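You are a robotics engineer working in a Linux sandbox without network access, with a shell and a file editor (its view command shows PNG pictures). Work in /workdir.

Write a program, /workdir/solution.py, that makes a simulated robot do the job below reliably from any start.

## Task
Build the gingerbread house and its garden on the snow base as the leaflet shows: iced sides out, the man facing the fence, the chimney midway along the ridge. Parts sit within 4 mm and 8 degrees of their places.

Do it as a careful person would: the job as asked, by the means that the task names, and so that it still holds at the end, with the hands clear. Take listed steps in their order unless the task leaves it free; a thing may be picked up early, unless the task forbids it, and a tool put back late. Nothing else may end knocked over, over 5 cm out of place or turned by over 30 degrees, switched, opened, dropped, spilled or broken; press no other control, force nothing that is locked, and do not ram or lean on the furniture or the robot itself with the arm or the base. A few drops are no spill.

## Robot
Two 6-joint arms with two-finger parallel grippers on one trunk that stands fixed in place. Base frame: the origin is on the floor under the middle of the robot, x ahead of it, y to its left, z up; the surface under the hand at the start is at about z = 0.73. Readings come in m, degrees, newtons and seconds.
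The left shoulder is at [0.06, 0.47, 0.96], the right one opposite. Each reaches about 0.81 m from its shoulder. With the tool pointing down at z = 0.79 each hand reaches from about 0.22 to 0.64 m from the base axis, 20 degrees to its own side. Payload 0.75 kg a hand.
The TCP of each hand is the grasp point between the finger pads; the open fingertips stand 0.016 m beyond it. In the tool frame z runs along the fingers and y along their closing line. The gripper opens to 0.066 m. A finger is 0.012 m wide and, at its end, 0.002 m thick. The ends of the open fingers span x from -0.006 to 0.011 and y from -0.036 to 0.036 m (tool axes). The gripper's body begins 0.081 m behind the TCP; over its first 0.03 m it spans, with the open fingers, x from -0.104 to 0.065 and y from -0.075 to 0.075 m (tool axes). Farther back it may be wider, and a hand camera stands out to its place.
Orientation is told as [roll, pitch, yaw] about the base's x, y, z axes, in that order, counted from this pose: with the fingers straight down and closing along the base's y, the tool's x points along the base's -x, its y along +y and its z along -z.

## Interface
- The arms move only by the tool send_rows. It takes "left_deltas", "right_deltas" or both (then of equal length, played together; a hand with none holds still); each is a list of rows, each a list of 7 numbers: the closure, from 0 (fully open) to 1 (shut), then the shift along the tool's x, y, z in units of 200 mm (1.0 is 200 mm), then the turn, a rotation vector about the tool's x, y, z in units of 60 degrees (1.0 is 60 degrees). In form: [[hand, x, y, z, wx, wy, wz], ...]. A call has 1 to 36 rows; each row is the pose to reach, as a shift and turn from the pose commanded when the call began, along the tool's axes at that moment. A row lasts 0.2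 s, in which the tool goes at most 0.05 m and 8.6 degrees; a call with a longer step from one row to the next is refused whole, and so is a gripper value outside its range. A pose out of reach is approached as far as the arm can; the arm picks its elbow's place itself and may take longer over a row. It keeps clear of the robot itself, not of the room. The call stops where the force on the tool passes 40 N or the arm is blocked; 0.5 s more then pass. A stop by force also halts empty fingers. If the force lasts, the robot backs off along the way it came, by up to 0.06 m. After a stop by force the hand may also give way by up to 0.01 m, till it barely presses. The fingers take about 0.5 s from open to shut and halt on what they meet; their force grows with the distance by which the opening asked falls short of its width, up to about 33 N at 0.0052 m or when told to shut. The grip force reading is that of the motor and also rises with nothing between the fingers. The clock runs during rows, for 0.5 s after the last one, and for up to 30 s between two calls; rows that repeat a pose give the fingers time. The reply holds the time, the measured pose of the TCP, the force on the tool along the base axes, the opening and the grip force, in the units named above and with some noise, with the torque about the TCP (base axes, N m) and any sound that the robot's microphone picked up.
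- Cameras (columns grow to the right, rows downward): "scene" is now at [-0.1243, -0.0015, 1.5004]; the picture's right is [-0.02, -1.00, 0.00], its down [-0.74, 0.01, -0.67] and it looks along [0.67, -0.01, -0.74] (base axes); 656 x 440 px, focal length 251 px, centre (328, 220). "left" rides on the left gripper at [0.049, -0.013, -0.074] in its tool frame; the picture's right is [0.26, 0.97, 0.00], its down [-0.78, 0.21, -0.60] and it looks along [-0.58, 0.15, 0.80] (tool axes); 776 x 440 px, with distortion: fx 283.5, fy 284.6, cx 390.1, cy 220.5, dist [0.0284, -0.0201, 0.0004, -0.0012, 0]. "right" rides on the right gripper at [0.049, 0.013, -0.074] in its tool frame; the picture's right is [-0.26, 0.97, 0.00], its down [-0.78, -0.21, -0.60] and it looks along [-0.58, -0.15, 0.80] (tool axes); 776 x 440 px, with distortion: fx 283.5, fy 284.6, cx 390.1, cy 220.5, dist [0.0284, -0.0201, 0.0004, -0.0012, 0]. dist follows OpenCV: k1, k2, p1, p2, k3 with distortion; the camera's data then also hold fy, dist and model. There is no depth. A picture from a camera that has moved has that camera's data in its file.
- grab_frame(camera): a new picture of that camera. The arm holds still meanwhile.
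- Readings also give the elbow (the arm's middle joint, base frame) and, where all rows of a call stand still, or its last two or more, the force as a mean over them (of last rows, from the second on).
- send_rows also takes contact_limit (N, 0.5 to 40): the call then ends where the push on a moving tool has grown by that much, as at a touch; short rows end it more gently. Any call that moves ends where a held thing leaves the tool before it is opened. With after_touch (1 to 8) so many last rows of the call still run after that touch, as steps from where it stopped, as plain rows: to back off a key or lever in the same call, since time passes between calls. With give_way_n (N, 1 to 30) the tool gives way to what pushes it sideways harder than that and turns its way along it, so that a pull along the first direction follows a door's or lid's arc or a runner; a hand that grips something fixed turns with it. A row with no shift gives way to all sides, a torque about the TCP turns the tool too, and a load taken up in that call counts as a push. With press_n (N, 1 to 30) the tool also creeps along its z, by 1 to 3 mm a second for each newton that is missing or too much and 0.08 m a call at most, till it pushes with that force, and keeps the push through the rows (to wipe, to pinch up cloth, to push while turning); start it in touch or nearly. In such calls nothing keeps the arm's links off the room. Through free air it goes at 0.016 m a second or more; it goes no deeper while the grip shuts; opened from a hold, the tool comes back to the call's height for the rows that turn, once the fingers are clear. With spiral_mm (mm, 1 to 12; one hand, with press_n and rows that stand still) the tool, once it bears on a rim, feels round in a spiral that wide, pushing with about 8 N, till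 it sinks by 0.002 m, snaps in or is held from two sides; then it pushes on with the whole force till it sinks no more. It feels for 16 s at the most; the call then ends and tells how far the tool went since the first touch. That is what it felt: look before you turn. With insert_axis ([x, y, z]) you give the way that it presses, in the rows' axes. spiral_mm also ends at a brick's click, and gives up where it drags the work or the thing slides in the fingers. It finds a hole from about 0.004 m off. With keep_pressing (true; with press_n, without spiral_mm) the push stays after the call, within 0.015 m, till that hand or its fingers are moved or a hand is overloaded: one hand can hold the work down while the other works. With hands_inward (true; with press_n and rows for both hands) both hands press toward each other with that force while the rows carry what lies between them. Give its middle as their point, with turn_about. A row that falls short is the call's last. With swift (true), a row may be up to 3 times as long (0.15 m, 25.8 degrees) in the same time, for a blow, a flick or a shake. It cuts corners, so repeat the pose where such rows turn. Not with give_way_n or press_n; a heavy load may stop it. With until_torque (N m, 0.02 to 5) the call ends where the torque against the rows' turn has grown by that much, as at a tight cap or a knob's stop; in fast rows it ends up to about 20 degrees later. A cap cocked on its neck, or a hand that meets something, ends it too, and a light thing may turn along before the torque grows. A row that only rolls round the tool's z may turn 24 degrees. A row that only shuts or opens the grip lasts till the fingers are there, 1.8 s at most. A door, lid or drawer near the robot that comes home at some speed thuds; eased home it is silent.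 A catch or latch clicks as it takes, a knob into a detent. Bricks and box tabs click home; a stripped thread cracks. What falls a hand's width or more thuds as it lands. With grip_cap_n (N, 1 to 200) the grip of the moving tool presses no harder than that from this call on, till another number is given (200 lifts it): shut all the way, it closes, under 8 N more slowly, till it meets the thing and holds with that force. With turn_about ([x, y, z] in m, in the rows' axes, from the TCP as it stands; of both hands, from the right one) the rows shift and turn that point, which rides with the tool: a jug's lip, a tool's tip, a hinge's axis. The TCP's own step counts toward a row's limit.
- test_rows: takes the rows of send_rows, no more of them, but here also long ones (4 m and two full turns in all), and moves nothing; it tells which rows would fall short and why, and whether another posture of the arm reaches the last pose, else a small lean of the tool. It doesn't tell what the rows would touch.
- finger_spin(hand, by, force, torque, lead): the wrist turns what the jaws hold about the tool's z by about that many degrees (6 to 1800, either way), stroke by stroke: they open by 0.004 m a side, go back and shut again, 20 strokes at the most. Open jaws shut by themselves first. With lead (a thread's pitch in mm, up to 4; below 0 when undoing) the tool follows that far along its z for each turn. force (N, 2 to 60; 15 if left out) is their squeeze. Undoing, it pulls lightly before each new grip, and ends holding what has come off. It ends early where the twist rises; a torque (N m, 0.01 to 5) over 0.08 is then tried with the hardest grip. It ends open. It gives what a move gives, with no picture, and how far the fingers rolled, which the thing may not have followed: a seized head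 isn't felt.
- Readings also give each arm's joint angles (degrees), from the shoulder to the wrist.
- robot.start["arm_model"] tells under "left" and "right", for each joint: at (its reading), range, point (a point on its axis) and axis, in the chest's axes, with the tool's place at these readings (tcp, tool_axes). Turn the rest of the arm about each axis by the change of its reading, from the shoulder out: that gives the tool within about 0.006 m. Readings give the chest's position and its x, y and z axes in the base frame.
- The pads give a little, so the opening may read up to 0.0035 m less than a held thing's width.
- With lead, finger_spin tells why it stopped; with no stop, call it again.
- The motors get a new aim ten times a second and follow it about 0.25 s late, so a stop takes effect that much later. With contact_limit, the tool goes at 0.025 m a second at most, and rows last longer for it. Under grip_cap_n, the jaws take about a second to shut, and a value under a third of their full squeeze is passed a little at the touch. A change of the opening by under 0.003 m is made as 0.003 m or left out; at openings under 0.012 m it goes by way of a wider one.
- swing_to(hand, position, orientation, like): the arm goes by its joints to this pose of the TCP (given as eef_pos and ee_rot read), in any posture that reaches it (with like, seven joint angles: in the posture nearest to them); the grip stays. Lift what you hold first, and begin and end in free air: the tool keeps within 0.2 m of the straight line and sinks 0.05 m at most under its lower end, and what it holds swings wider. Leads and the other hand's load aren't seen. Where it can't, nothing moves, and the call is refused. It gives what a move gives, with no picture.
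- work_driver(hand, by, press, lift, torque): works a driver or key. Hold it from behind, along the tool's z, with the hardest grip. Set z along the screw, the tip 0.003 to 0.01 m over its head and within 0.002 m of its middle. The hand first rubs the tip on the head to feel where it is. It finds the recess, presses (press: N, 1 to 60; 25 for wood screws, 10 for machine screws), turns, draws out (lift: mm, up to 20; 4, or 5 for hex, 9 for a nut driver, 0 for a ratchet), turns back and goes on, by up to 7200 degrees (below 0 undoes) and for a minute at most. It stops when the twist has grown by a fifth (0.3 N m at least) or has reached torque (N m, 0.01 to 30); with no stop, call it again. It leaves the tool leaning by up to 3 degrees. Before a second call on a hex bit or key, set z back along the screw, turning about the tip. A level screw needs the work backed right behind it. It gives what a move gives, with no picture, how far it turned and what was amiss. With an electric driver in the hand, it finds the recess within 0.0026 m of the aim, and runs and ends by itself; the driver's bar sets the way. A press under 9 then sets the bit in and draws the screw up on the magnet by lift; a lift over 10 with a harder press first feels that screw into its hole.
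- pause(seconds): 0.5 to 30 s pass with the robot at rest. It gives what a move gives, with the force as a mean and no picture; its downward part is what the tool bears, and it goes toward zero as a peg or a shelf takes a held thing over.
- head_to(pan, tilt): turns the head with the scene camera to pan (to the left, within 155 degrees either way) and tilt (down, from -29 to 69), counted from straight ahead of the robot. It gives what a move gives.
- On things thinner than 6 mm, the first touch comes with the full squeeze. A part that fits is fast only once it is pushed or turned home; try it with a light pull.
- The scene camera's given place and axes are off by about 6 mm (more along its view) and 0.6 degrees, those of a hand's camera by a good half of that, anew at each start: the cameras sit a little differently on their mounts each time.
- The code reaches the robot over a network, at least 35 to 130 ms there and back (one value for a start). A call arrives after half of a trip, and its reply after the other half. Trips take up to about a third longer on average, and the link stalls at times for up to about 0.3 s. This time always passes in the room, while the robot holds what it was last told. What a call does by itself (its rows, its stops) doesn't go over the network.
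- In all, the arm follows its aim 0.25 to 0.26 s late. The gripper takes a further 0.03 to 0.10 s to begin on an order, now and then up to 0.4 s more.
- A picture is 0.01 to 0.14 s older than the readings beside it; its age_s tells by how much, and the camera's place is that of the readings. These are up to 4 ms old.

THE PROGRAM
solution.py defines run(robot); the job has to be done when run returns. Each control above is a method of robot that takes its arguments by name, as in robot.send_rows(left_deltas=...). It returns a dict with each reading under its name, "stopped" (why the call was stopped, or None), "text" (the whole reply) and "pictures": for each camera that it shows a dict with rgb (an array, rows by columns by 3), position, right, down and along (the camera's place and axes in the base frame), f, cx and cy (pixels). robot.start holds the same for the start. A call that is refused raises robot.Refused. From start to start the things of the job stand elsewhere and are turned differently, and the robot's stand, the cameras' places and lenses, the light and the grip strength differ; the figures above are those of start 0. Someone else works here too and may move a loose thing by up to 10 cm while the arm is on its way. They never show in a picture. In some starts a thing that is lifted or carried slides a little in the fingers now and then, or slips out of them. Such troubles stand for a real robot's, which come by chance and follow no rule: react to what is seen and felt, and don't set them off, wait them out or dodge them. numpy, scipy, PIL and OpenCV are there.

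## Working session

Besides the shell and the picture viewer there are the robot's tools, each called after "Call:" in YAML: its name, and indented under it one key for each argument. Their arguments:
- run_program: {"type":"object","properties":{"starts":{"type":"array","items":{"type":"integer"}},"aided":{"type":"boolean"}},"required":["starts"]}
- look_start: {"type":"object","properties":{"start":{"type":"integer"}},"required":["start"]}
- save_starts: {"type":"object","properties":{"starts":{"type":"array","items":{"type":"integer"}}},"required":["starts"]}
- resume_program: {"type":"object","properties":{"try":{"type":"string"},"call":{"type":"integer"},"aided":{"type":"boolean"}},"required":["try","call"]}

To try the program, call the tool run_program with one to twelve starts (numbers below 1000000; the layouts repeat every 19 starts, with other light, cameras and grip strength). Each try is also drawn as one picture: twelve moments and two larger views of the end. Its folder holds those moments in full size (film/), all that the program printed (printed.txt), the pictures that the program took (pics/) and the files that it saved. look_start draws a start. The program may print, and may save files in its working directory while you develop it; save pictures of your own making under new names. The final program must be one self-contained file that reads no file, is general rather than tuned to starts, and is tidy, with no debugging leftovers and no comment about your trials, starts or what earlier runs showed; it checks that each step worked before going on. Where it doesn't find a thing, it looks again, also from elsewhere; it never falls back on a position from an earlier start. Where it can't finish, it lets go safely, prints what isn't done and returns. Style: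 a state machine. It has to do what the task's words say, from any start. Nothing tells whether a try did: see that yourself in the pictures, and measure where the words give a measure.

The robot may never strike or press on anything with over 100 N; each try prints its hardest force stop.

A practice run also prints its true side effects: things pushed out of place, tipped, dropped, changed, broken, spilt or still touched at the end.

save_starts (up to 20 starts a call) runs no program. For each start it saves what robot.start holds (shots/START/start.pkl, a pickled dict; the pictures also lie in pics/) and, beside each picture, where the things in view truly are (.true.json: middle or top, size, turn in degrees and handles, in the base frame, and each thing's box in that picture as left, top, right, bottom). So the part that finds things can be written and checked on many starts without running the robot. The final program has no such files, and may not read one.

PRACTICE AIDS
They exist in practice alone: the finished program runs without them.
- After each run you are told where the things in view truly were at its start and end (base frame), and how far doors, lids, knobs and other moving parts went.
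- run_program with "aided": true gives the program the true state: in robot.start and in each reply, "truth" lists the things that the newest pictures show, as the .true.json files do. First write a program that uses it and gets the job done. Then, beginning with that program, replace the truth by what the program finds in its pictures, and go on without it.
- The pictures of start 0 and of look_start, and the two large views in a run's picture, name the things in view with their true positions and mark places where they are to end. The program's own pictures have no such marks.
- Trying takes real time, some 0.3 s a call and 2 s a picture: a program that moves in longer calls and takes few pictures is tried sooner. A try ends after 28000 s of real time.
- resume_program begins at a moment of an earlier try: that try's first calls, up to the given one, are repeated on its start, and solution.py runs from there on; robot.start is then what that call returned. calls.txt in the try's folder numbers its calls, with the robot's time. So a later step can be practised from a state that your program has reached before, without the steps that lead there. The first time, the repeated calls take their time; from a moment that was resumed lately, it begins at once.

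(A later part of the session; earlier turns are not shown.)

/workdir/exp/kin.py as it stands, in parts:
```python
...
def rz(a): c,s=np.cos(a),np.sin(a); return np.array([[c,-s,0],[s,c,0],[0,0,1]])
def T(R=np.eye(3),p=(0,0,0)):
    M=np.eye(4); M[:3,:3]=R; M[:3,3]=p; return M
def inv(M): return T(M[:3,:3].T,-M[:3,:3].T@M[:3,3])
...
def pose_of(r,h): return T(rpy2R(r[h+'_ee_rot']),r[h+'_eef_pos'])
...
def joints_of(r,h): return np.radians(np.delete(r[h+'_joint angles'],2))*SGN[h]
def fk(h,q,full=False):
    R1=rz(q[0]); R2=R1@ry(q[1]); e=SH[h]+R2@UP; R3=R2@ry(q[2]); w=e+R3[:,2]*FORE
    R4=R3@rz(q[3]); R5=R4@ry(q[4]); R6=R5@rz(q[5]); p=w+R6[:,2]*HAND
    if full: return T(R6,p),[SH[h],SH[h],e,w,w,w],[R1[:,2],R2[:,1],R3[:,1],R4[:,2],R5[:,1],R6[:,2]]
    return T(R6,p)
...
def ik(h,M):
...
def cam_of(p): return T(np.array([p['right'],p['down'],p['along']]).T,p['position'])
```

View /workdir/tmp/m.png

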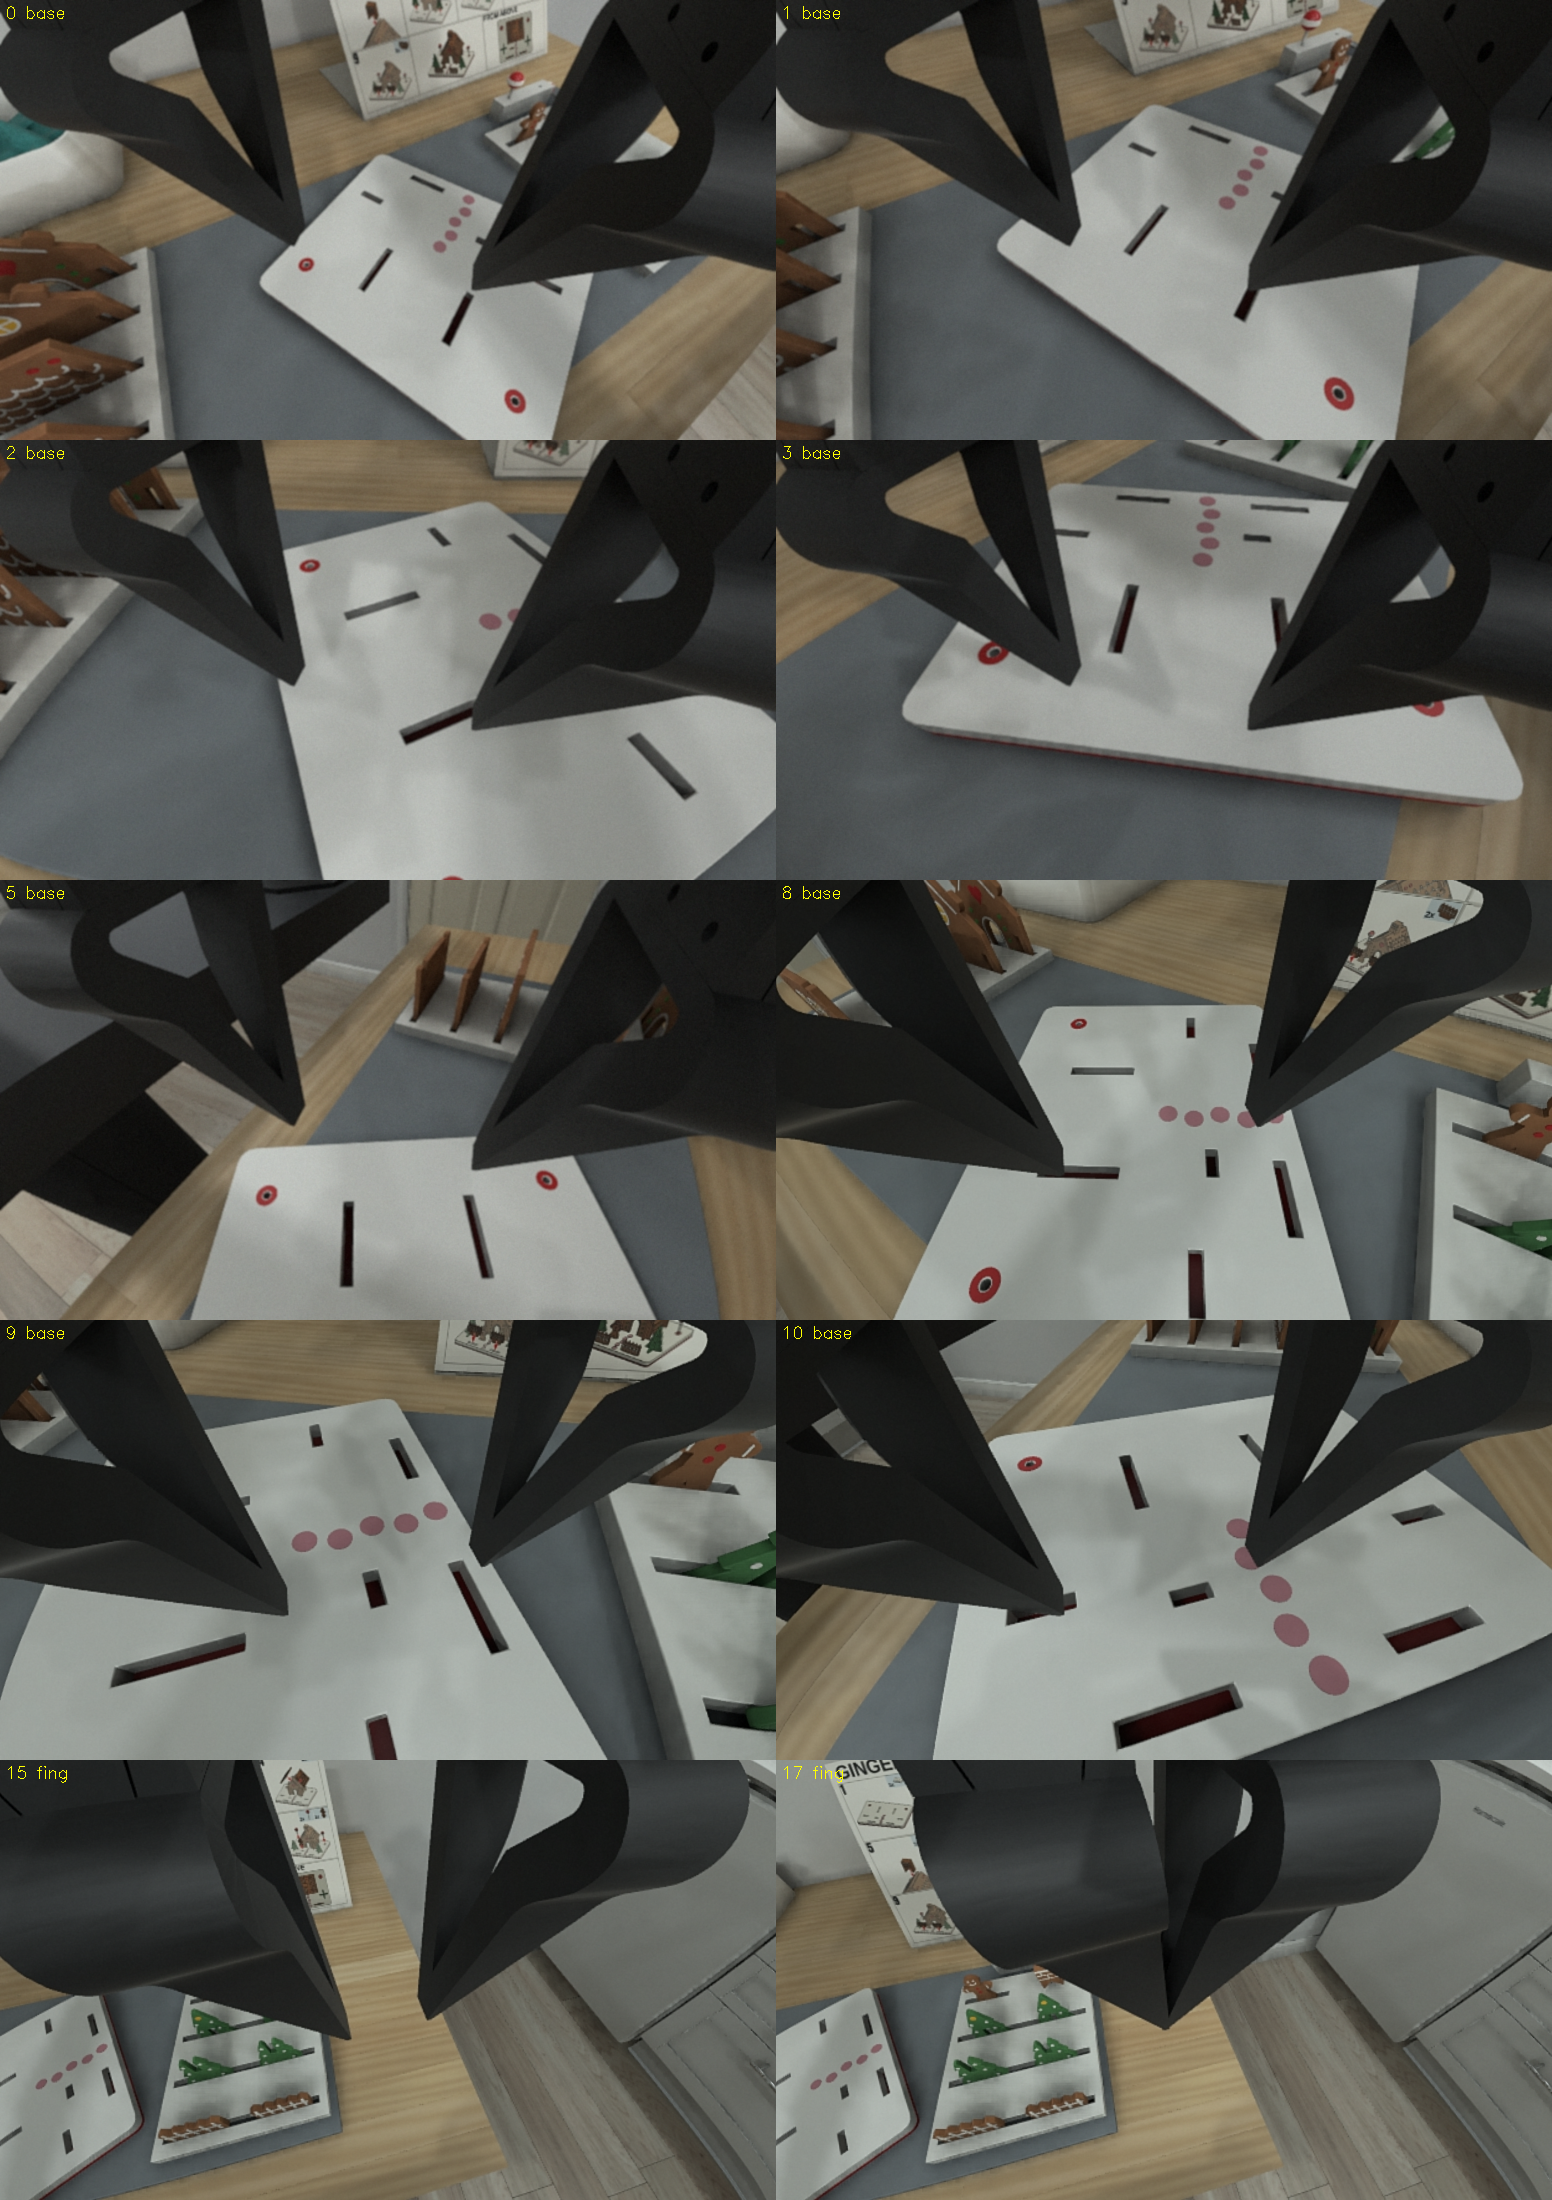

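```bash
cd /workdir; cat > exp/vis.py <<'EOF'
import cv2
def project(pic,pc):
    x=pc[...,0]/pc[...,2]; y=pc[...,1]/pc[...,2]
    if 'dist' in pic:
        k1,k2,p1,p2,k3=pic['dist']; r2=np.minimum(x*x+y*y,3.2); g=1+k1*r2+k2*r2*r2+k3*r2**3
        x,y=x*g+2*p1*x*y+p2*(r2+2*x*x),y*g+p1*(r2+2*y*y)+2*p2*x*y
    return np.stack([pic['f']*x+pic['cx'],pic.get('fy',pic['f'])*y+pic['cy']],-1)
def xf(M,p): return p@M[:3,:3].T+M[:3,3]
def rectify(pic,CO,ext,res,plane='xy',off=0):
    us=np.arange(ext[0],ext[1],res); vs=np.arange(ext[3],ext[2],-res); U,V=np.meshgrid(us,vs)
    p=np.stack([U,V,U*0+off],-1) if plane=='xy' else np.stack([U,U*0+off,V],-1)
    pc=xf(CO,p); uv=project(pic,pc).astype(np.float32); uv[pc[...,2]<0.01]=-10
    return cv2.remap(pic['rgb'],uv[...,0],uv[...,1],cv2.INTER_CUBIC)
def grid(im,ext,res,step=0.01):
    im=np.ascontiguousarray(im); o=im.copy()
    for u in np.arange(np.ceil(ext[0]/step)*step,ext[1],step):
        x=int(round((u-ext[0])/res)); cv2.line(o,(x,0),(x,9999),(0,255,255),1)
        cv2.putText(im,'%d'%round(u*1e3),(x+2,12),0,0.4,(255,255,0),1); cv2.putText(o,'%d'%round(u*1e3),(x+2,12),0,0.4,(255,255,0),1)
    for v in np.arange(np.ceil(ext[2]/step)*step,ext[3],step):
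        y=int(round((ext[3]-v)/res)); cv2.line(o,(0,y),(9999,y),(0,255,255),1)
        cv2.putText(im,'%d'%round(v*1e3),(2,y-2),0,0.4,(255,255,0),1); cv2.putText(o,'%d'%round(v*1e3),(2,y-2),0,0.4,(255,255,0),1)
    return cv2.addWeighted(im,0.7,o,0.3,0)
EOF
cat > exp/lib.py <<'EOF'
import os
_d=os.path.dirname(os.path.abspath(__file__))
exec(open(_d+'/kin.py').read()); exec(open(_d+'/vis.py').read())
np.set_printoptions(precision=2,suppress=True,linewidth=200)
def save(n,im): cv2.imwrite('/workdir/tmp/'+n,np.ascontiguousarray(im[:,:,::-1]))
EOF
python3 -c "
import sys; sys.path.insert(0,'exp')
from lib import *
L=pickle.load(open('runs/006_start14/log.pkl','rb'))
B=T(rz(np.radians(27)),[0.464,0.005,0.754]); ext=(-.16,.16,-.13,.13)
ims=[grid(rectify(L[i]['pic'],inv(cam_of(L[i]['pic']))@B,ext,0.0004),ext,0.0004,0.02) for i in (0,3,7,10)]
save('m.png',np.vstack([np.hstack(ims[:2]),np.hstack(ims[2:])]))
"
```

```text
(no output)
```

View /workdir/tmp/m.png

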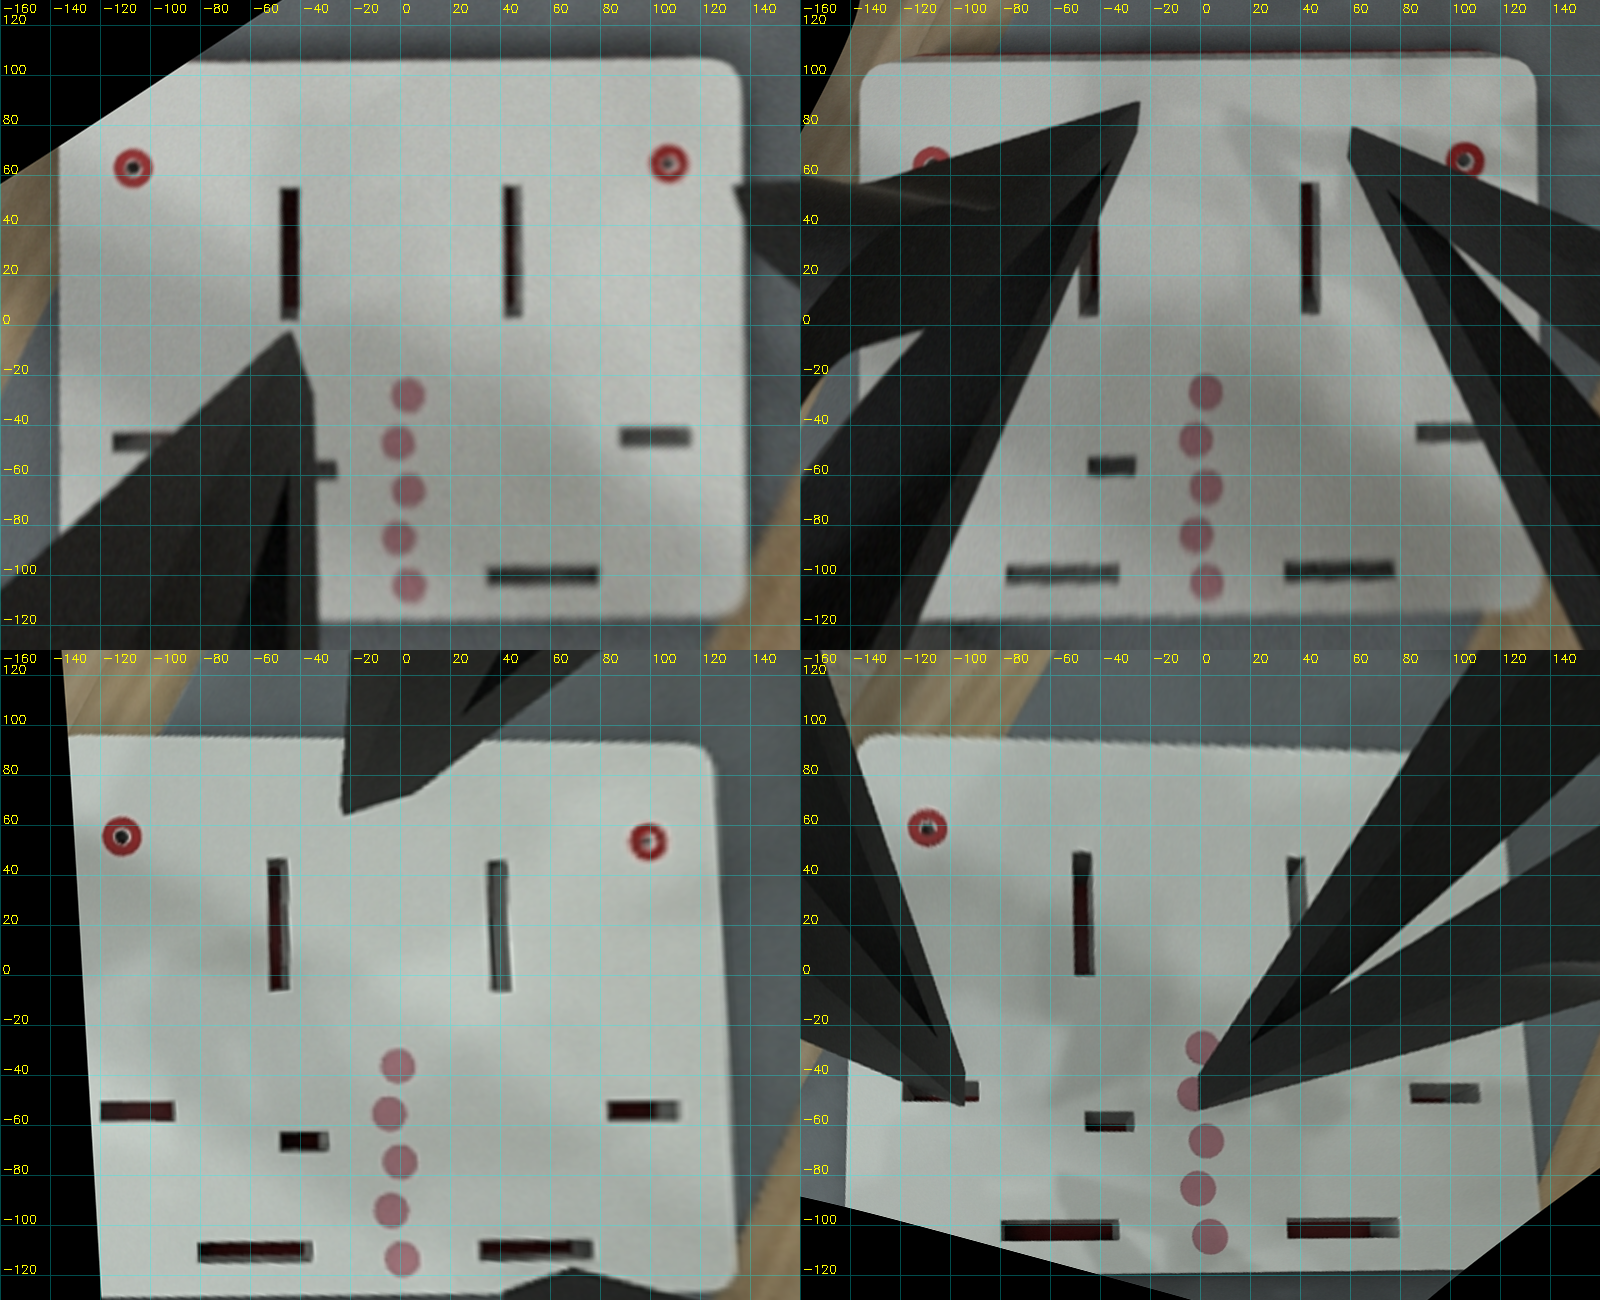

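```bash
cd /workdir; cat > exp/basefit.py <<'EOF'
import sys; sys.path.insert(0,'exp')
from lib import *
from scipy.optimize import least_squares
from scipy.ndimage import gaussian_filter1d
L=pickle.load(open('runs/006_start14/log.pkl','rb'))[:13]
B=T(rz(np.radians(27)),[0.464,0.005,0.754])
names='W D wx wy wl w tx ty tl mx my ml fx fy fl rx ry rr d0 dd dx dr'.split()
p0=np.array([138,112,45,35,53,7.8,103,-40,30,-36,-52,19.5,57,-94,45,108,70,8,-22,19,2,7.])
def model(p):
    d=dict(zip(names,p)); P=[];N=[];K=[]
    def rect(cx,cy,a,b,sgn,k,m=1.0,n=(10,3)):
        na,nb=n
        for s in (-1,1):
            for u in np.linspace(-a+m,a-m,na): P.append((cx+u,cy+s*b));N.append((0,s*sgn));K.append(k)
            for u in np.linspace(-b+m,b-m,nb): P.append((cx+s*a,cy+u));N.append((s*sgn,0));K.append(k)
    def circ(cx,cy,r):
        for a in np.linspace(0,2*np.pi,12,endpoint=False): P.append((cx+r*np.cos(a),cy+r*np.sin(a)));N.append((np.cos(a),np.sin(a)));K.append(2)
    rect(0,0,d['W'],d['D'],-1,0,18,(30,24))
    for s in (-1,1):
        rect(s*d['wx'],d['wy'],d['w']/2,d['wl']/2,1,1,1.5,(3,12)); rect(s*d['tx'],d['ty'],d['tl']/2,d['w']/2,1,1,1.5); rect(s*d['fx'],d['fy'],d['fl']/2,d['w']/2,1,1,1.5)
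        circ(s*d['rx'],d['ry'],d['rr'])
    rect(d['mx'],d['my'],d['ml']/2,d['w']/2,1,1,1.5,(6,3))
    for i in range(5): circ(d['dx']*(-1)**i,d['d0']-i*d['dd'],d['dr'])
    z=np.zeros((len(P),1))
    return np.c_[P,z]*1e-3,np.c_[N,z],np.array(K)
def measure(pic,CO,P,N,span):
    uv=project(pic,xf(CO,P)); t=project(pic,xf(CO,P+1e-4*np.cross(N,[0,0,1])))-uv; n=np.c_[-t[:,1],t[:,0]]; n/=np.linalg.norm(n,axis=1)[:,None]
    n*=np.sign(((project(pic,xf(CO,P+1e-4*N))-uv)*n).sum(1))[:,None]
    s=np.arange(-span-2,span+2.01,0.25); g=uv[:,None]+s[None,:,None]*n[:,None]
    G=cv2.remap(pic['rgb'][...,1].astype(np.float32),g[...,0].astype(np.float32),g[...,1].astype(np.float32),cv2.INTER_CUBIC)
    D=gaussian_filter1d(G,2,axis=1,order=1)*4; Dw=D*np.exp(-(s/span)**2*0.7); Dw[:,:8]=0; Dw[:,-8:]=0
    i=Dw.argmax(1); a=np.arange(len(P))
    for _ in range(3): i=np.clip(i+(D[a,np.minimum(i+1,len(s)-1)]>D[a,i])-(D[a,i-1]>D[a,i]),1,len(s)-2)
    off=s[i]+0.25*0.5*(D[a,i-1]-D[a,i+1])/np.minimum(D[a,i-1]-2*D[a,i]+D[a,i+1],-1e-6)
    ok=(D[a,i]>6)&(G[:,-1]>85)&(abs(off)<span)&(uv[:,0]>4)&(uv[:,0]<772)&(uv[:,1]>4)&(uv[:,1]<436)&(xf(CO,P)[:,2]>0.03)
    return uv+off[:,None]*n,n,ok
def dT(x): return T(Rot.from_rotvec(x[3:]).as_matrix(),x[:3])
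COs=[]
P,N,K=model(p0)
for e in L:
    pic=e['pic']; best=None
    for dx in (-.01,0,.01):
      for dy in (-.012,-.004,.004):
        CO=inv(cam_of(pic))@B@T(p=[dx,dy,0])
        for span in (12,8,5,3,2):
            m,n,ok=measure(pic,CO,P,N,span)
            f=lambda x:((project(pic,xf(CO@dT(x),P[ok]))-m[ok])*n[ok]).sum(1)
            r=least_squares(f,np.zeros(6),loss='cauchy',f_scale=span/4,x_scale=[1e-3]*3+[1e-2]*3); CO=CO@dT(r.x)
        sc=(abs(r.fun)<0.5).sum()
        if best is None or sc>best[0]: best=(sc,CO,ok.sum())
    COs.append(best[1]); print(best[0],best[2])
p=p0.copy()
for it in range(3):
    P,N,K=model(p); ms=[measure(e['pic'],CO,P,N,2) for e,CO in zip(L,COs)]
    def f(x):
        P=model(x[:len(p)])[0]
        return np.concatenate([((project(e['pic'],xf(CO@dT(x[len(p)+6*i:len(p)+6*i+6]),P[ok]))-m[ok])*n[ok]).sum(1) for i,(e,CO,(m,n,ok)) in enumerate(zip(L,COs,ms))]+[[(x[15]-108)*100]])
    r=least_squares(f,np.r_[p,np.zeros(6*len(L))],loss='cauchy',f_scale=0.3,x_scale=np.r_[p*0+1,([1e-3]*3+[1e-2]*3)*len(L)],max_nfev=15)
    p=r.x[:len(p)]; COs=[CO@dT(r.x[len(p)+6*i:len(p)+6*i+6]) for i,CO in enumerate(COs)]
    print(dict(zip(names,p.round(2).tolist())),np.median(abs(r.fun)))
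for e,CO in zip(L,COs):
    Ct=B@inv(CO); Cr=cam_of(e['pic']); print(e['h'],(Ct[:3,3]-Cr[:3,3])*1e3,np.degrees(Rot.from_matrix(Ct[:3,:3]@Cr[:3,:3].T).as_rotvec()),np.degrees(joints_of(e['r'],e['h'])))
pickle.dump(COs,open('tmp/COs.pkl','wb'))
ext=(-.15,.15,-.12,.12)
st=np.array([rectify(e['pic'],CO,ext,0.0002) for e,CO in zip(L,COs)]); save('m.png',grid(np.percentile(st,75,axis=0).astype(np.uint8),ext,0.0002,0.02))
EOF
time python3 exp/basefit.py
```

```text
264 310
220 254
159 200
235 282
134 154
121 132
217 264
256 332
193 287
144 237
192 256
160 191
172 226
{'W': 137.55, 'D': 111.72, 'wx': 44.94, 'wy': 34.74, 'wl': 53.38, 'w': 8.0, 'tx': 101.81, 'ty': -40.06, 'tl': 29.4, 'mx': -36.08, 'my': -52.08, 'ml': 19.45, 'fx': 56.01, 'fy': -94.82, 'fl': 45.34, 'rx': 108.0, 'ry': 69.8, 'rr': 7.78, 'd0': -22.18, 'dd': 18.96, 'dx': 2.01, 'dr': 6.95} 0.17506971022688053
{'W': 137.55, 'D': 111.71, 'wx': 44.94, 'wy': 34.74, 'wl': 53.41, 'w': 8.03, 'tx': 101.8, 'ty': -40.06, 'tl': 29.47, 'mx': -36.06, 'my': -52.12, 'ml': 19.44, 'fx': 55.93, 'fy': -94.86, 'fl': 45.33, 'rx': 108.0, 'ry': 69.8, 'rr': 7.78, 'd0': -22.18, 'dd': 18.96, 'dx': 2.02, 'dr': 6.95} 0.17340876557221782
{'W': 137.55, 'D': 111.71, 'wx': 44.94, 'wy': 34.75, 'wl': 53.41, 'w': 8.03, 'tx': 101.8, 'ty': -40.06, 'tl': 29.47, 'mx': -36.06, 'my': -52.12, 'ml': 19.44, 'fx': 55.93, 'fy': -94.86, 'fl': 45.33, 'rx': 108.0, 'ry': 69.8, 'rr': 7.78, 'd0': -22.19, 'dd': 18.96, 'dx': 2.02, 'dr': 6.95} 0.17391691022250513
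left [-2.82  3.06  2.12] [ 0.57  0.02 -0.41] [-47.4  38.1  55.5   0.2  87.4  -2.8]
left [-2.86  3.52  2.03] [ 0.53  0.   -0.44] [-47.4  41.4  64.2   0.1  75.2  -2.4]
left [-3.87  0.82  1.85] [ 0.53  0.01 -0.38] [-51.5  48.6  61.2   0.1  71.3 -41.3]
left [-1.81  5.17  2.14] [ 0.34 -0.03 -0.41] [-45.1  48.1  64.9   0.1  69.6  24.9]
left [ 0.18 -4.14  1.39] [ 0.54  0.23 -0.37] [ -49.8   55.8   45.9    0.1   79.5 -109.6]
left [ 4.   -4.28  0.55] [ 0.6   0.36 -0.38] [ -49.8   54.9   33.2   -0.1   94.4 -149.4]
left [3.82 5.39 1.46] [ 0.28  0.05 -0.37] [-47.5  41.2  61.7   0.1  79.4  82.3]
right [-3.73 -1.22 -4.54] [ 3.4  -0.1   0.01] [49.4 45.  43.   0.1 93.2  4.2]
right [-4.01  0.23 -4.  ] [ 3.24 -0.1  -0.4 ] [49.3 47.2 55.   0.  78.3  4.2]
right [-4.55  0.75 -3.76] [ 3.01 -0.41 -0.58] [45.8 51.9 55.9  0.  72.8 18.5]
right [-3.35 -0.31 -5.81] [ 3.42 -0.02 -0.6 ] [ 45.8  52.5  55.8  -0.1  73.1 -70.9]
right [-2.3  -0.29 -5.1 ] [ 3.52  0.64 -0.25] [ 50.7  52.6  41.5  -0.1  88.7 -99.1]
right [-3.36  1.82 -0.12] [ 2.6   0.32 -0.2 ] [ 50.7  52.   41.9   0.1  88.4 110.4]
real	0m12.152s
user	0m14.371s
sys	0m0.741s
```

```bash
cd /workdir; cat > exp/offs.py <<'EOF'
import sys; sys.path.insert(0,'exp')
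from lib import *
from scipy.optimize import least_squares
L=pickle.load(open('runs/006_start14/log.pkl','rb'))[:13]; COs=pickle.load(open('tmp/COs.pkl','rb'))
B=T(rz(np.radians(27)),[0.464,0.005,0.754])
def dT(x): return T(Rot.from_rotvec(x[3:]).as_matrix(),x[:3])
for h in ('left','right'):
    E=[(e,CO) for e,CO in zip(L,COs) if e['h']==h]
    Ms=np.array([inv(pose_of(e['r'],h))@cam_of(e['pic']) for e,_ in E]); print(Ms[:,:3,3]*1e3)
    MT=T(Rot.from_matrix(Ms[:,:3,:3]).mean().as_matrix(),Ms[:,:3,3].mean(0)); print(MT.round(4).tolist())
    def res(x):
        out=[]
        for e,CO in E:
            q=ik(h,cam_of(e['pic'])@inv(MT)); C=fk(h,q+x[:6])@MT@dT(x[6:12]); Ct=B@dT(np.r_[x[12:14],0,0,0,x[14]])@inv(CO)
            out.append(np.r_[(C[:3,3]-Ct[:3,3])*1e3,np.degrees(Rot.from_matrix(Ct[:3,:3]@C[:3,:3].T).as_rotvec())*4])
        return np.array(out)
    r=least_squares(lambda x:np.r_[res(x).ravel()/0.5,x[:6]/0.04,x[6:9]/0.003,x[9:12]/0.005,x[12:14]/0.0005,x[14]/0.005],np.zeros(15))
    print(h,np.degrees(r.x[:6]),r.x[6:9]*1e3,np.degrees(r.x[9:12]),r.x[12:14]*1e3,np.degrees(r.x[14])); print(res(r.x)/[1,1,1,4,4,4])
EOF
python3 exp/offs.py
```

```text
[[ 48.23 -12.91 -73.8 ]
 [ 48.29 -12.95 -73.88]
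 [ 48.59 -13.06 -74.08]
 [ 48.2  -12.3  -73.92]
 [ 48.61 -12.92 -73.79]
 [ 48.45 -13.03 -73.84]
 [ 48.4  -12.9  -73.91]]
[[0.2547, -0.7761, -0.5769, 0.0484], [0.967, 0.2046, 0.1518, -0.0129], [0.0003, -0.5965, 0.8026, -0.0739], [0.0, 0.0, 0.0, 1.0]]
left [ 0.13  0.36 -0.21  0.19  0.27  0.44] [-0.37 -1.91 -6.3 ] [-0.12  0.1   0.09] [-0.1   0.35] 0.03367228519555231
[[-0.06  0.12 -0.06  0.08  0.04 -0.04]
 [-0.18 -0.09 -0.03  0.04  0.01 -0.03]
 [ 0.05 -0.32 -0.23 -0.05 -0.01  0.04]
 [ 0.21  0.1   0.04 -0.05 -0.05  0.02]
 [-0.17  0.08 -0.5  -0.05 -0.01  0.02]
 [-0.16  0.33  0.13  0.12  0.04 -0.04]
 [ 0.07  0.05  0.55  0.02 -0.04  0.02]]
[[ 48.77  12.61 -73.86]
 [ 48.63  12.74 -73.58]
 [ 48.47  12.65 -73.94]
 [ 48.79  12.89 -74.02]
 [ 48.94  13.07 -73.88]
 [ 48.06  13.02 -73.7 ]]
[[-0.2574, -0.776, -0.5758, 0.0486], [0.9663, -0.2066, -0.1536, 0.0128], [0.0002, -0.596, 0.803, -0.0738], [0.0, 0.0, 0.0, 1.0]]
right [-0.25 -2.03  2.84  2.26 -2.95 -0.26] [-0.21 -5.78  6.1 ] [-0.43 -0.05 -0.04] [0.44 0.21] -0.07672798831349713
[[-0.21  1.01 -0.21  0.13 -0.   -0.07]
 [-0.42 -0.55 -0.38  0.02  0.05  0.07]
 [ 0.47 -0.21  0.54 -0.05  0.    0.1 ]
 [ 0.09 -0.37  0.49 -0.04 -0.06  0.09]
 [ 0.21  0.52 -0.08  0.07  0.01 -0.09]
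 [ 0.14 -0.02 -0.13 -0.06 -0.   -0.09]]
```

```bash
cd /workdir; python3 -c "
import sys; sys.path.insert(0,'exp')
from lib import *
L=pickle.load(open('runs/006_start14/log.pkl','rb'))
def crop(im,x0,y0,w,h,s):
    c=cv2.resize(np.ascontiguousarray(im[y0:y0+h,x0:x0+w]),None,fx=s,fy=s,interpolation=cv2.INTER_CUBIC)
    c=(255*(c/255.)**0.6).astype(np.uint8)
    for x in range(x0,x0+w):
        if x%20==0: cv2.putText(c,str(x),(int((x-x0+.5)*s),10),0,0.35,(255,255,0),1); cv2.line(c,(int((x-x0+.5)*s),0),(int((x-x0+.5)*s),15),(255,255,0))
    for y in range(y0,y0+h):
        if y%20==0: cv2.putText(c,str(y),(0,int((y-y0+.5)*s)),0,0.35,(255,255,0),1); cv2.line(c,(0,int((y-y0+.5)*s)),(15,int((y-y0+.5)*s)),(255,255,0))
    return c
save('m.png',np.vstack([crop(L[i]['pic']['rgb'],160,110,480,220,3) for i in (10,14)]))
for i in range(12,18): print(L[i]['r']['right_opening'])
"
```

```text
0.066
0.053
0.04
0.026
0.013
0.0
```

View /workdir/tmp/m.png

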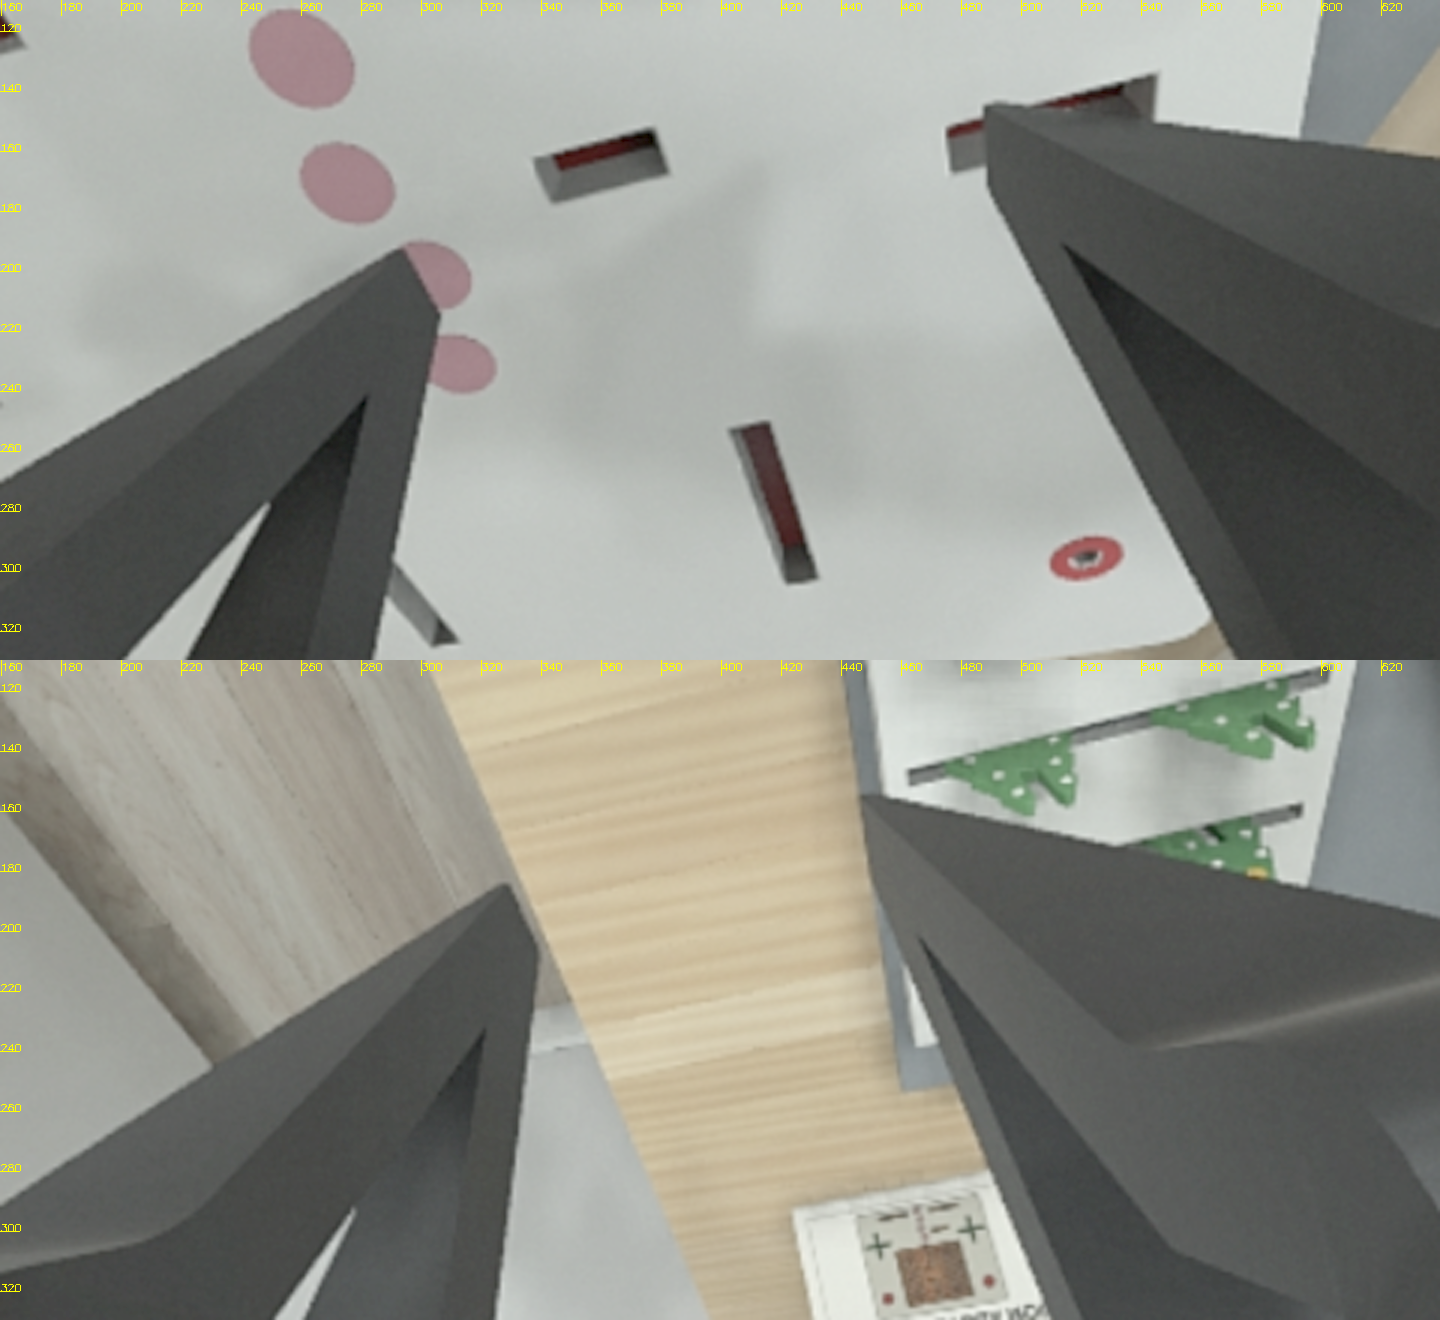

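```bash
cd /workdir; cat > exp/fingfit.py <<'EOF'
import sys; sys.path.insert(0,'exp')
from lib import *
from scipy.optimize import least_squares
from scipy.ndimage import gaussian_filter1d
def dT(x): return T(Rot.from_rotvec(x[3:]).as_matrix(),x[:3])
def mount(h):
    s=1 if h=='left' else -1
    R=np.array([[0.256*s,-0.776,-0.5764],[0.9667,0.2056*s,0.1527*s],[0,-0.5963,0.8028]])
    return T(Rot.from_matrix(R).as_matrix(),[0.0485,-0.0128*s,-0.0739])
D=[]
for i in range(19):
    s=pickle.load(open(f'shots/{i}/start.pkl','rb'))
    for h in ('left','right'): D.append((h,[(s['pictures'][h],0.066)],i))
L=pickle.load(open('runs/006_start14/log.pkl','rb'))
D.append(('right',[(L[i]['pic'],0.066*c) for i,c in ((10,1),(8,1),(13,.8),(14,.6),(15,.4),(16,.2))],14))
D.append(('left',[(L[i]['pic'],0.066) for i in (2,3)],14))
p0=np.array([3.,0,-6,0, 0.28,0.45, -0.25,0.0])
def model(p,o):
    P=[];Tn=[];S=[]
    for s in (-1,1):
        A=np.array([p[0],s*(o*500+p[1]),16]); Bp=np.array([p[2],s*(o*500+p[3]),16])
        da=np.array([p[4],s*p[5],-1]); dc=np.array([p[6],s*p[7],-1]); mid=(A+Bp)/2+(da+dc)*8
        for u in np.linspace(3,24,14): P.append(A+da*u);Tn.append(da);S.append(mid)
        for u in np.linspace(.2,.8,8): P.append(A+(Bp-A)*u);Tn.append(Bp-A);S.append(mid)
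        for u in np.linspace(2,40,18): P.append(Bp+dc*u);Tn.append(dc);S.append(mid)
    return np.array(P)*1e-3,np.array(Tn),np.array(S)*1e-3
def measure(pic,CO,P,Tn,S,span):
    uv=project(pic,xf(CO,P)); t=project(pic,xf(CO,P+1e-5*Tn))-uv; n=np.c_[-t[:,1],t[:,0]]; n/=np.linalg.norm(n,axis=1)[:,None]
    n*=-np.sign(((project(pic,xf(CO,P+(S-P)*0.01))-uv)*n).sum(1))[:,None]
    s=np.arange(-span-2,span+2.01,0.25); g=uv[:,None]+s[None,:,None]*n[:,None]
    G=cv2.remap(pic['rgb'].max(2).astype(np.float32),g[...,0].astype(np.float32),g[...,1].astype(np.float32),cv2.INTER_CUBIC)
    D=gaussian_filter1d(G,2,axis=1,order=1)*4; Dw=D*(np.roll(G,8,1)<80); Dw[:,:8]=0; Dw[:,-8:]=0
    i=np.clip(Dw.argmax(1),1,len(s)-2); a=np.arange(len(P))
    off=s[i]+0.25*np.clip(0.5*(D[a,i-1]-D[a,i+1])/np.minimum(D[a,i-1]-2*D[a,i]+D[a,i+1],-1e-6),-1,1)
    return uv+off[:,None]*n,n,(Dw[a,i]>8)&(abs(off)<span)
p=p0.copy(); X=np.zeros((len(D),6))
from scipy.sparse import lil_matrix
for span in (25,25,20,12,6,3,2,2):
    ms=[[measure(pic,inv(mount(h)@dT(x)),*model(p,o),span) for pic,o in pics] for (h,pics,_),x in zip(D,X)]
    def blocks(z):
        out=[]; mc={}
        for k,((h,pics,_),mm) in enumerate(zip(D,ms)):
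            x=z[8+6*k:14+6*k]; CO=inv(mount(h)@dT(x))
            for _,o in pics:
                if o not in mc: mc[o]=model(z[:8],o)[0]
            out.append(np.concatenate([((project(pic,xf(CO,mc[o][ok]))-m[ok])*n[ok]).sum(1) for (pic,o),(m,n,ok) in zip(pics,mm)]+[x[:3]/0.004*0.3,x[3:]/0.005*0.3]))
        return out
    z=np.r_[p,X.ravel()]; b=blocks(z); sp=lil_matrix((sum(map(len,b)),len(z))); k0=0
    for k,bb in enumerate(b): sp[k0:k0+len(bb),:8]=1; sp[k0:k0+len(bb),8+6*k:14+6*k]=1; k0+=len(bb)
    r=least_squares(lambda z:np.concatenate(blocks(z)),z,jac_sparsity=sp,loss='cauchy',f_scale=max(span/5,.5),x_scale=np.r_[1,1,1,1,.03,.03,.03,.03,([1e-3]*3+[1e-2]*3)*len(D)],max_nfev=25)
    p=r.x[:8]; X=r.x[8:].reshape(-1,6); print(span,p.round(3).tolist(),np.median(abs(r.fun)))
for (h,_,i),x,bb in zip(D,X,blocks(r.x)):
    if i in (0,1,2,3,14): print(i,h,x[:3]*1e3,np.degrees(x[3:]),len(bb),np.median(abs(bb)).round(2))
print(X[:,:3].mean(0)*1e3,X[:,:3].std(0)*1e3,np.degrees(X[:,3:].mean(0)),np.degrees(X[:,3:].std(0)))
EOF
time python3 exp/fingfit.py
```

```text
25 [8.391, -0.298, -5.308, 1.318, 0.194, 0.431, -0.277, 0.061] 1.0558463219841294
25 [8.321, 0.061, -3.63, 0.595, 0.208, 0.429, -0.309, 0.081] 1.0366238231472193
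20 [8.426, 0.05, -2.751, 0.34, 0.198, 0.431, -0.309, 0.079] 0.8308312642056987
12 [8.311, 0.205, -2.387, 0.265, 0.197, 0.435, -0.306, 0.074] 0.655169103661133
6 [8.304, 0.158, -2.227, 0.133, 0.199, 0.439, -0.307, 0.074] 0.46071472108949507
3 [8.293, 0.255, -1.924, 0.012, 0.198, 0.44, -0.313, 0.077] 0.2941004163985241
2 [8.286, 0.254, -1.99, 0.051, 0.198, 0.441, -0.316, 0.077] 0.24846015907223234
2 [8.296, 0.249, -1.958, 0.045, 0.198, 0.442, -0.317, 0.078] 0.22959496923763179
0 left [ 0.19 -0.09  0.01] [-0.03  0.04  0.24] 82 0.16
0 right [-0.04  2.92  2.02] [-1.33 -0.02  0.21] 38 0.22
1 left [ 1.11 -0.42  1.24] [0.15 0.46 0.28] 84 0.15
1 right [ 0.79  0.41 -1.59] [-0.3   0.14  0.39] 85 0.18
2 left [0.54 0.32 2.59] [-0.31  0.02 -0.12] 61 0.24
2 right [-1.17  1.59  1.99] [-0.68 -0.37 -0.06] 82 0.23
3 left [2.01 0.31 0.01] [-0.08  1.07 -0.26] 85 0.29
3 right [ 0.54 -2.07  1.15] [ 0.94  0.31 -0.12] 83 0.43
14 left [-0.49 -1.74 -2.99] [ 0.72 -0.29 -0.24] 58 0.29
14 right [-0.25 -1.17  1.98] [ 0.71 -0.28  0.12] 82 0.32
14 right [-0.32 -1.34  2.87] [ 0.78 -0.14  0.3 ] 468 0.39
14 left [-0.45 -1.93 -4.97] [ 0.18 -0.05 -0.15] 161 0.13
[0.2  0.22 0.13] [1.02 1.23 2.  ] [-0.12  0.11  0.02] [0.55 0.51 0.26]
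real	0m24.617s
user	0m24.005s
sys	0m0.220s
```

```bash
cd /workdir; cat >> exp/fingfit.py <<'EOF'
k=len(D)-2; h,pics,_=D[k]; CO=inv(mount(h)@dT(X[k]))
for pic,o in pics:
    P,Tn,S=model(p,o); m,n,ok=measure(pic,CO,P,Tn,S,3); e=((project(pic,xf(CO,P))-m)*n).sum(1); e[~ok]=np.nan
    print(o); print(e[:40:2].round(1)); print(e[40::2].round(1))
EOF
sed -i 's/^p0=.*/p0=np.array([8.296, 0.249, -1.958, 0.045, 0.198, 0.442, -0.317, 0.078])/; s/(25,25,20,12,6,3,2,2)/(25,20,12,6,3,2)/; s/max_nfev=25/max_nfev=60,tr_options=dict(atol=1e-10,btol=1e-10)/' exp/fingfit.py; time python3 exp/fingfit.py | tail -34
```

```text
6 [8.864, 0.203, -1.505, 0.052, 0.188, 0.466, -0.335, 0.086] 0.14999244235053288
3 [8.856, 0.206, -1.507, 0.067, 0.188, 0.468, -0.334, 0.085] 0.14398045187981412
2 [8.857, 0.206, -1.512, 0.074, 0.187, 0.469, -0.334, 0.085] 0.13889271335774314
0 left [ 0.48 -0.29 -0.25] [ 0.11 -0.05  0.33] 82 0.14
0 right [-0.92  2.12  6.77] [-0.2  -0.17  0.58] 84 0.12
1 left [ 1.55 -0.77  1.18] [0.24 0.27 0.32] 84 0.12
1 right [ 0.84  0.7  -2.16] [0.08 0.06 0.31] 84 0.1
2 left [0.16 0.3  4.09] [ 0.38  0.03 -0.15] 86 0.13
2 right [-2.46  1.69  2.31] [-0.22  0.3   0.03] 84 0.12
3 left [ 3.97 -0.08 -0.21] [-0.1   0.07 -0.36] 85 0.14
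3 right [ 1.   -3.89  1.93] [0.3  0.1  0.03] 86 0.14
14 left [-0.29 -2.59 -5.33] [ 0.01 -0.08 -0.07] 79 0.13
14 right [-0.15 -3.12  2.61] [-0.06 -0.29  0.25] 83 0.14
14 right [-0.42 -3.23  2.7 ] [-0.16 -0.13  0.31] 469 0.29
14 left [-0.83 -2.45 -5.26] [ 0.12  0.19 -0.1 ] 161 0.15
[ 0.37 -0.07  0.19] [1.8  1.78 3.96] [0.05 0.02 0.07] [0.17 0.2  0.26]
0.066
[ 0.3  0.2  0.1 -0.2  0.3  0.2  0.2  0.1 -0.2  0.1 -0.   0.2 -0.3 -0.1 -0.3 -0.1 -0.2 -0.   0.1 -0.2]
[-0.1 -0.3  nan  nan  nan  0.7  0.4 -0.4  nan  0.2  0.2 -0.4 -0.2 -0.4 -0.2 -0.2 -0.3 -0.4 -0.3 -0.5]
0.066
[ 0.4  0.2  0.1  0.   0.2  0.   0.2  0.1 -0.2  0.1  0.2  0.2 -0.3 -0.  -0.3 -0.2 -0.2 -0.  -0.2 -0.3]
[-2.1 -3.   nan -0.1 -0.   0.7  0.4 -0.2 -0.   0.3  0.2 -0.3 -0.1 -0.4 -0.3 -0.2 -0.3 -0.4 -0.3 -0.6]
0.05280000000000001
[ 0.3 -0.1  0.1  0.   0.1 -0.  -0.3  0.5  0.1  0.2  0.2  0.1  0.4  0.2  0.6 -0.   0.3  0.3  0.5  0.3]
[-0.8 -0.2 -0.1 -0.3 -0.   0.1 -0.2  0.3  0.4  0.1  0.4  0.1  0.   0.1 -0.2  0.2  0.3  0.3  0.1  0.3]
0.0396
[ 0.   0.2 -0.3 -0.1 -0.1 -0.1 -0.4  0.1  0.4  0.4  0.4  0.7  0.8  0.6  0.4  0.6  1.   0.6  1.3  0.8]
[-0.5 -0.5 -0.8 -0.8 -0.4 -0.5 -0.4  0.3  0.5  0.1  0.3 -0.3 -0.3  0.3  0.6  0.5  0.3  0.7  1.   1.2]
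0.026400000000000003
[ 0.2  0.3  0.3  0.5  0.4  0.4  0.4 -0.9 -0.8 -0.8 -0.6 -0.4 -1.  -0.8 -0.4 -0.1  0.  -0.1  0.3  0.3]
[-0.5 -0.6 -0.2 -0.  -0.2  0.2  0.3 -0.8 -1.1 -1.2 -1.  -1.  -1.2 -1.  -0.7 -0.7 -0.6 -0.4 -0.4 -0. ]
0.013200000000000002
[ 0.2  0.2  0.3  0.3  0.1  0.2  0.  -0.9 -0.6 -0.5 -0.5 -0.7 -0.2 -0.4  0.2 -0.1 -0.   0.2  0.6  0.6]
[-0.7 -1.  -0.8 -0.3 -0.6 -0.2 -0.2 -0.8 -0.9 -0.7 -0.8 -1.  -0.5 -0.7 -0.4  0.1  0.5  0.5  0.3  0.3]
real	0m43.550s
user	0m41.245s
sys	0m0.182s
```

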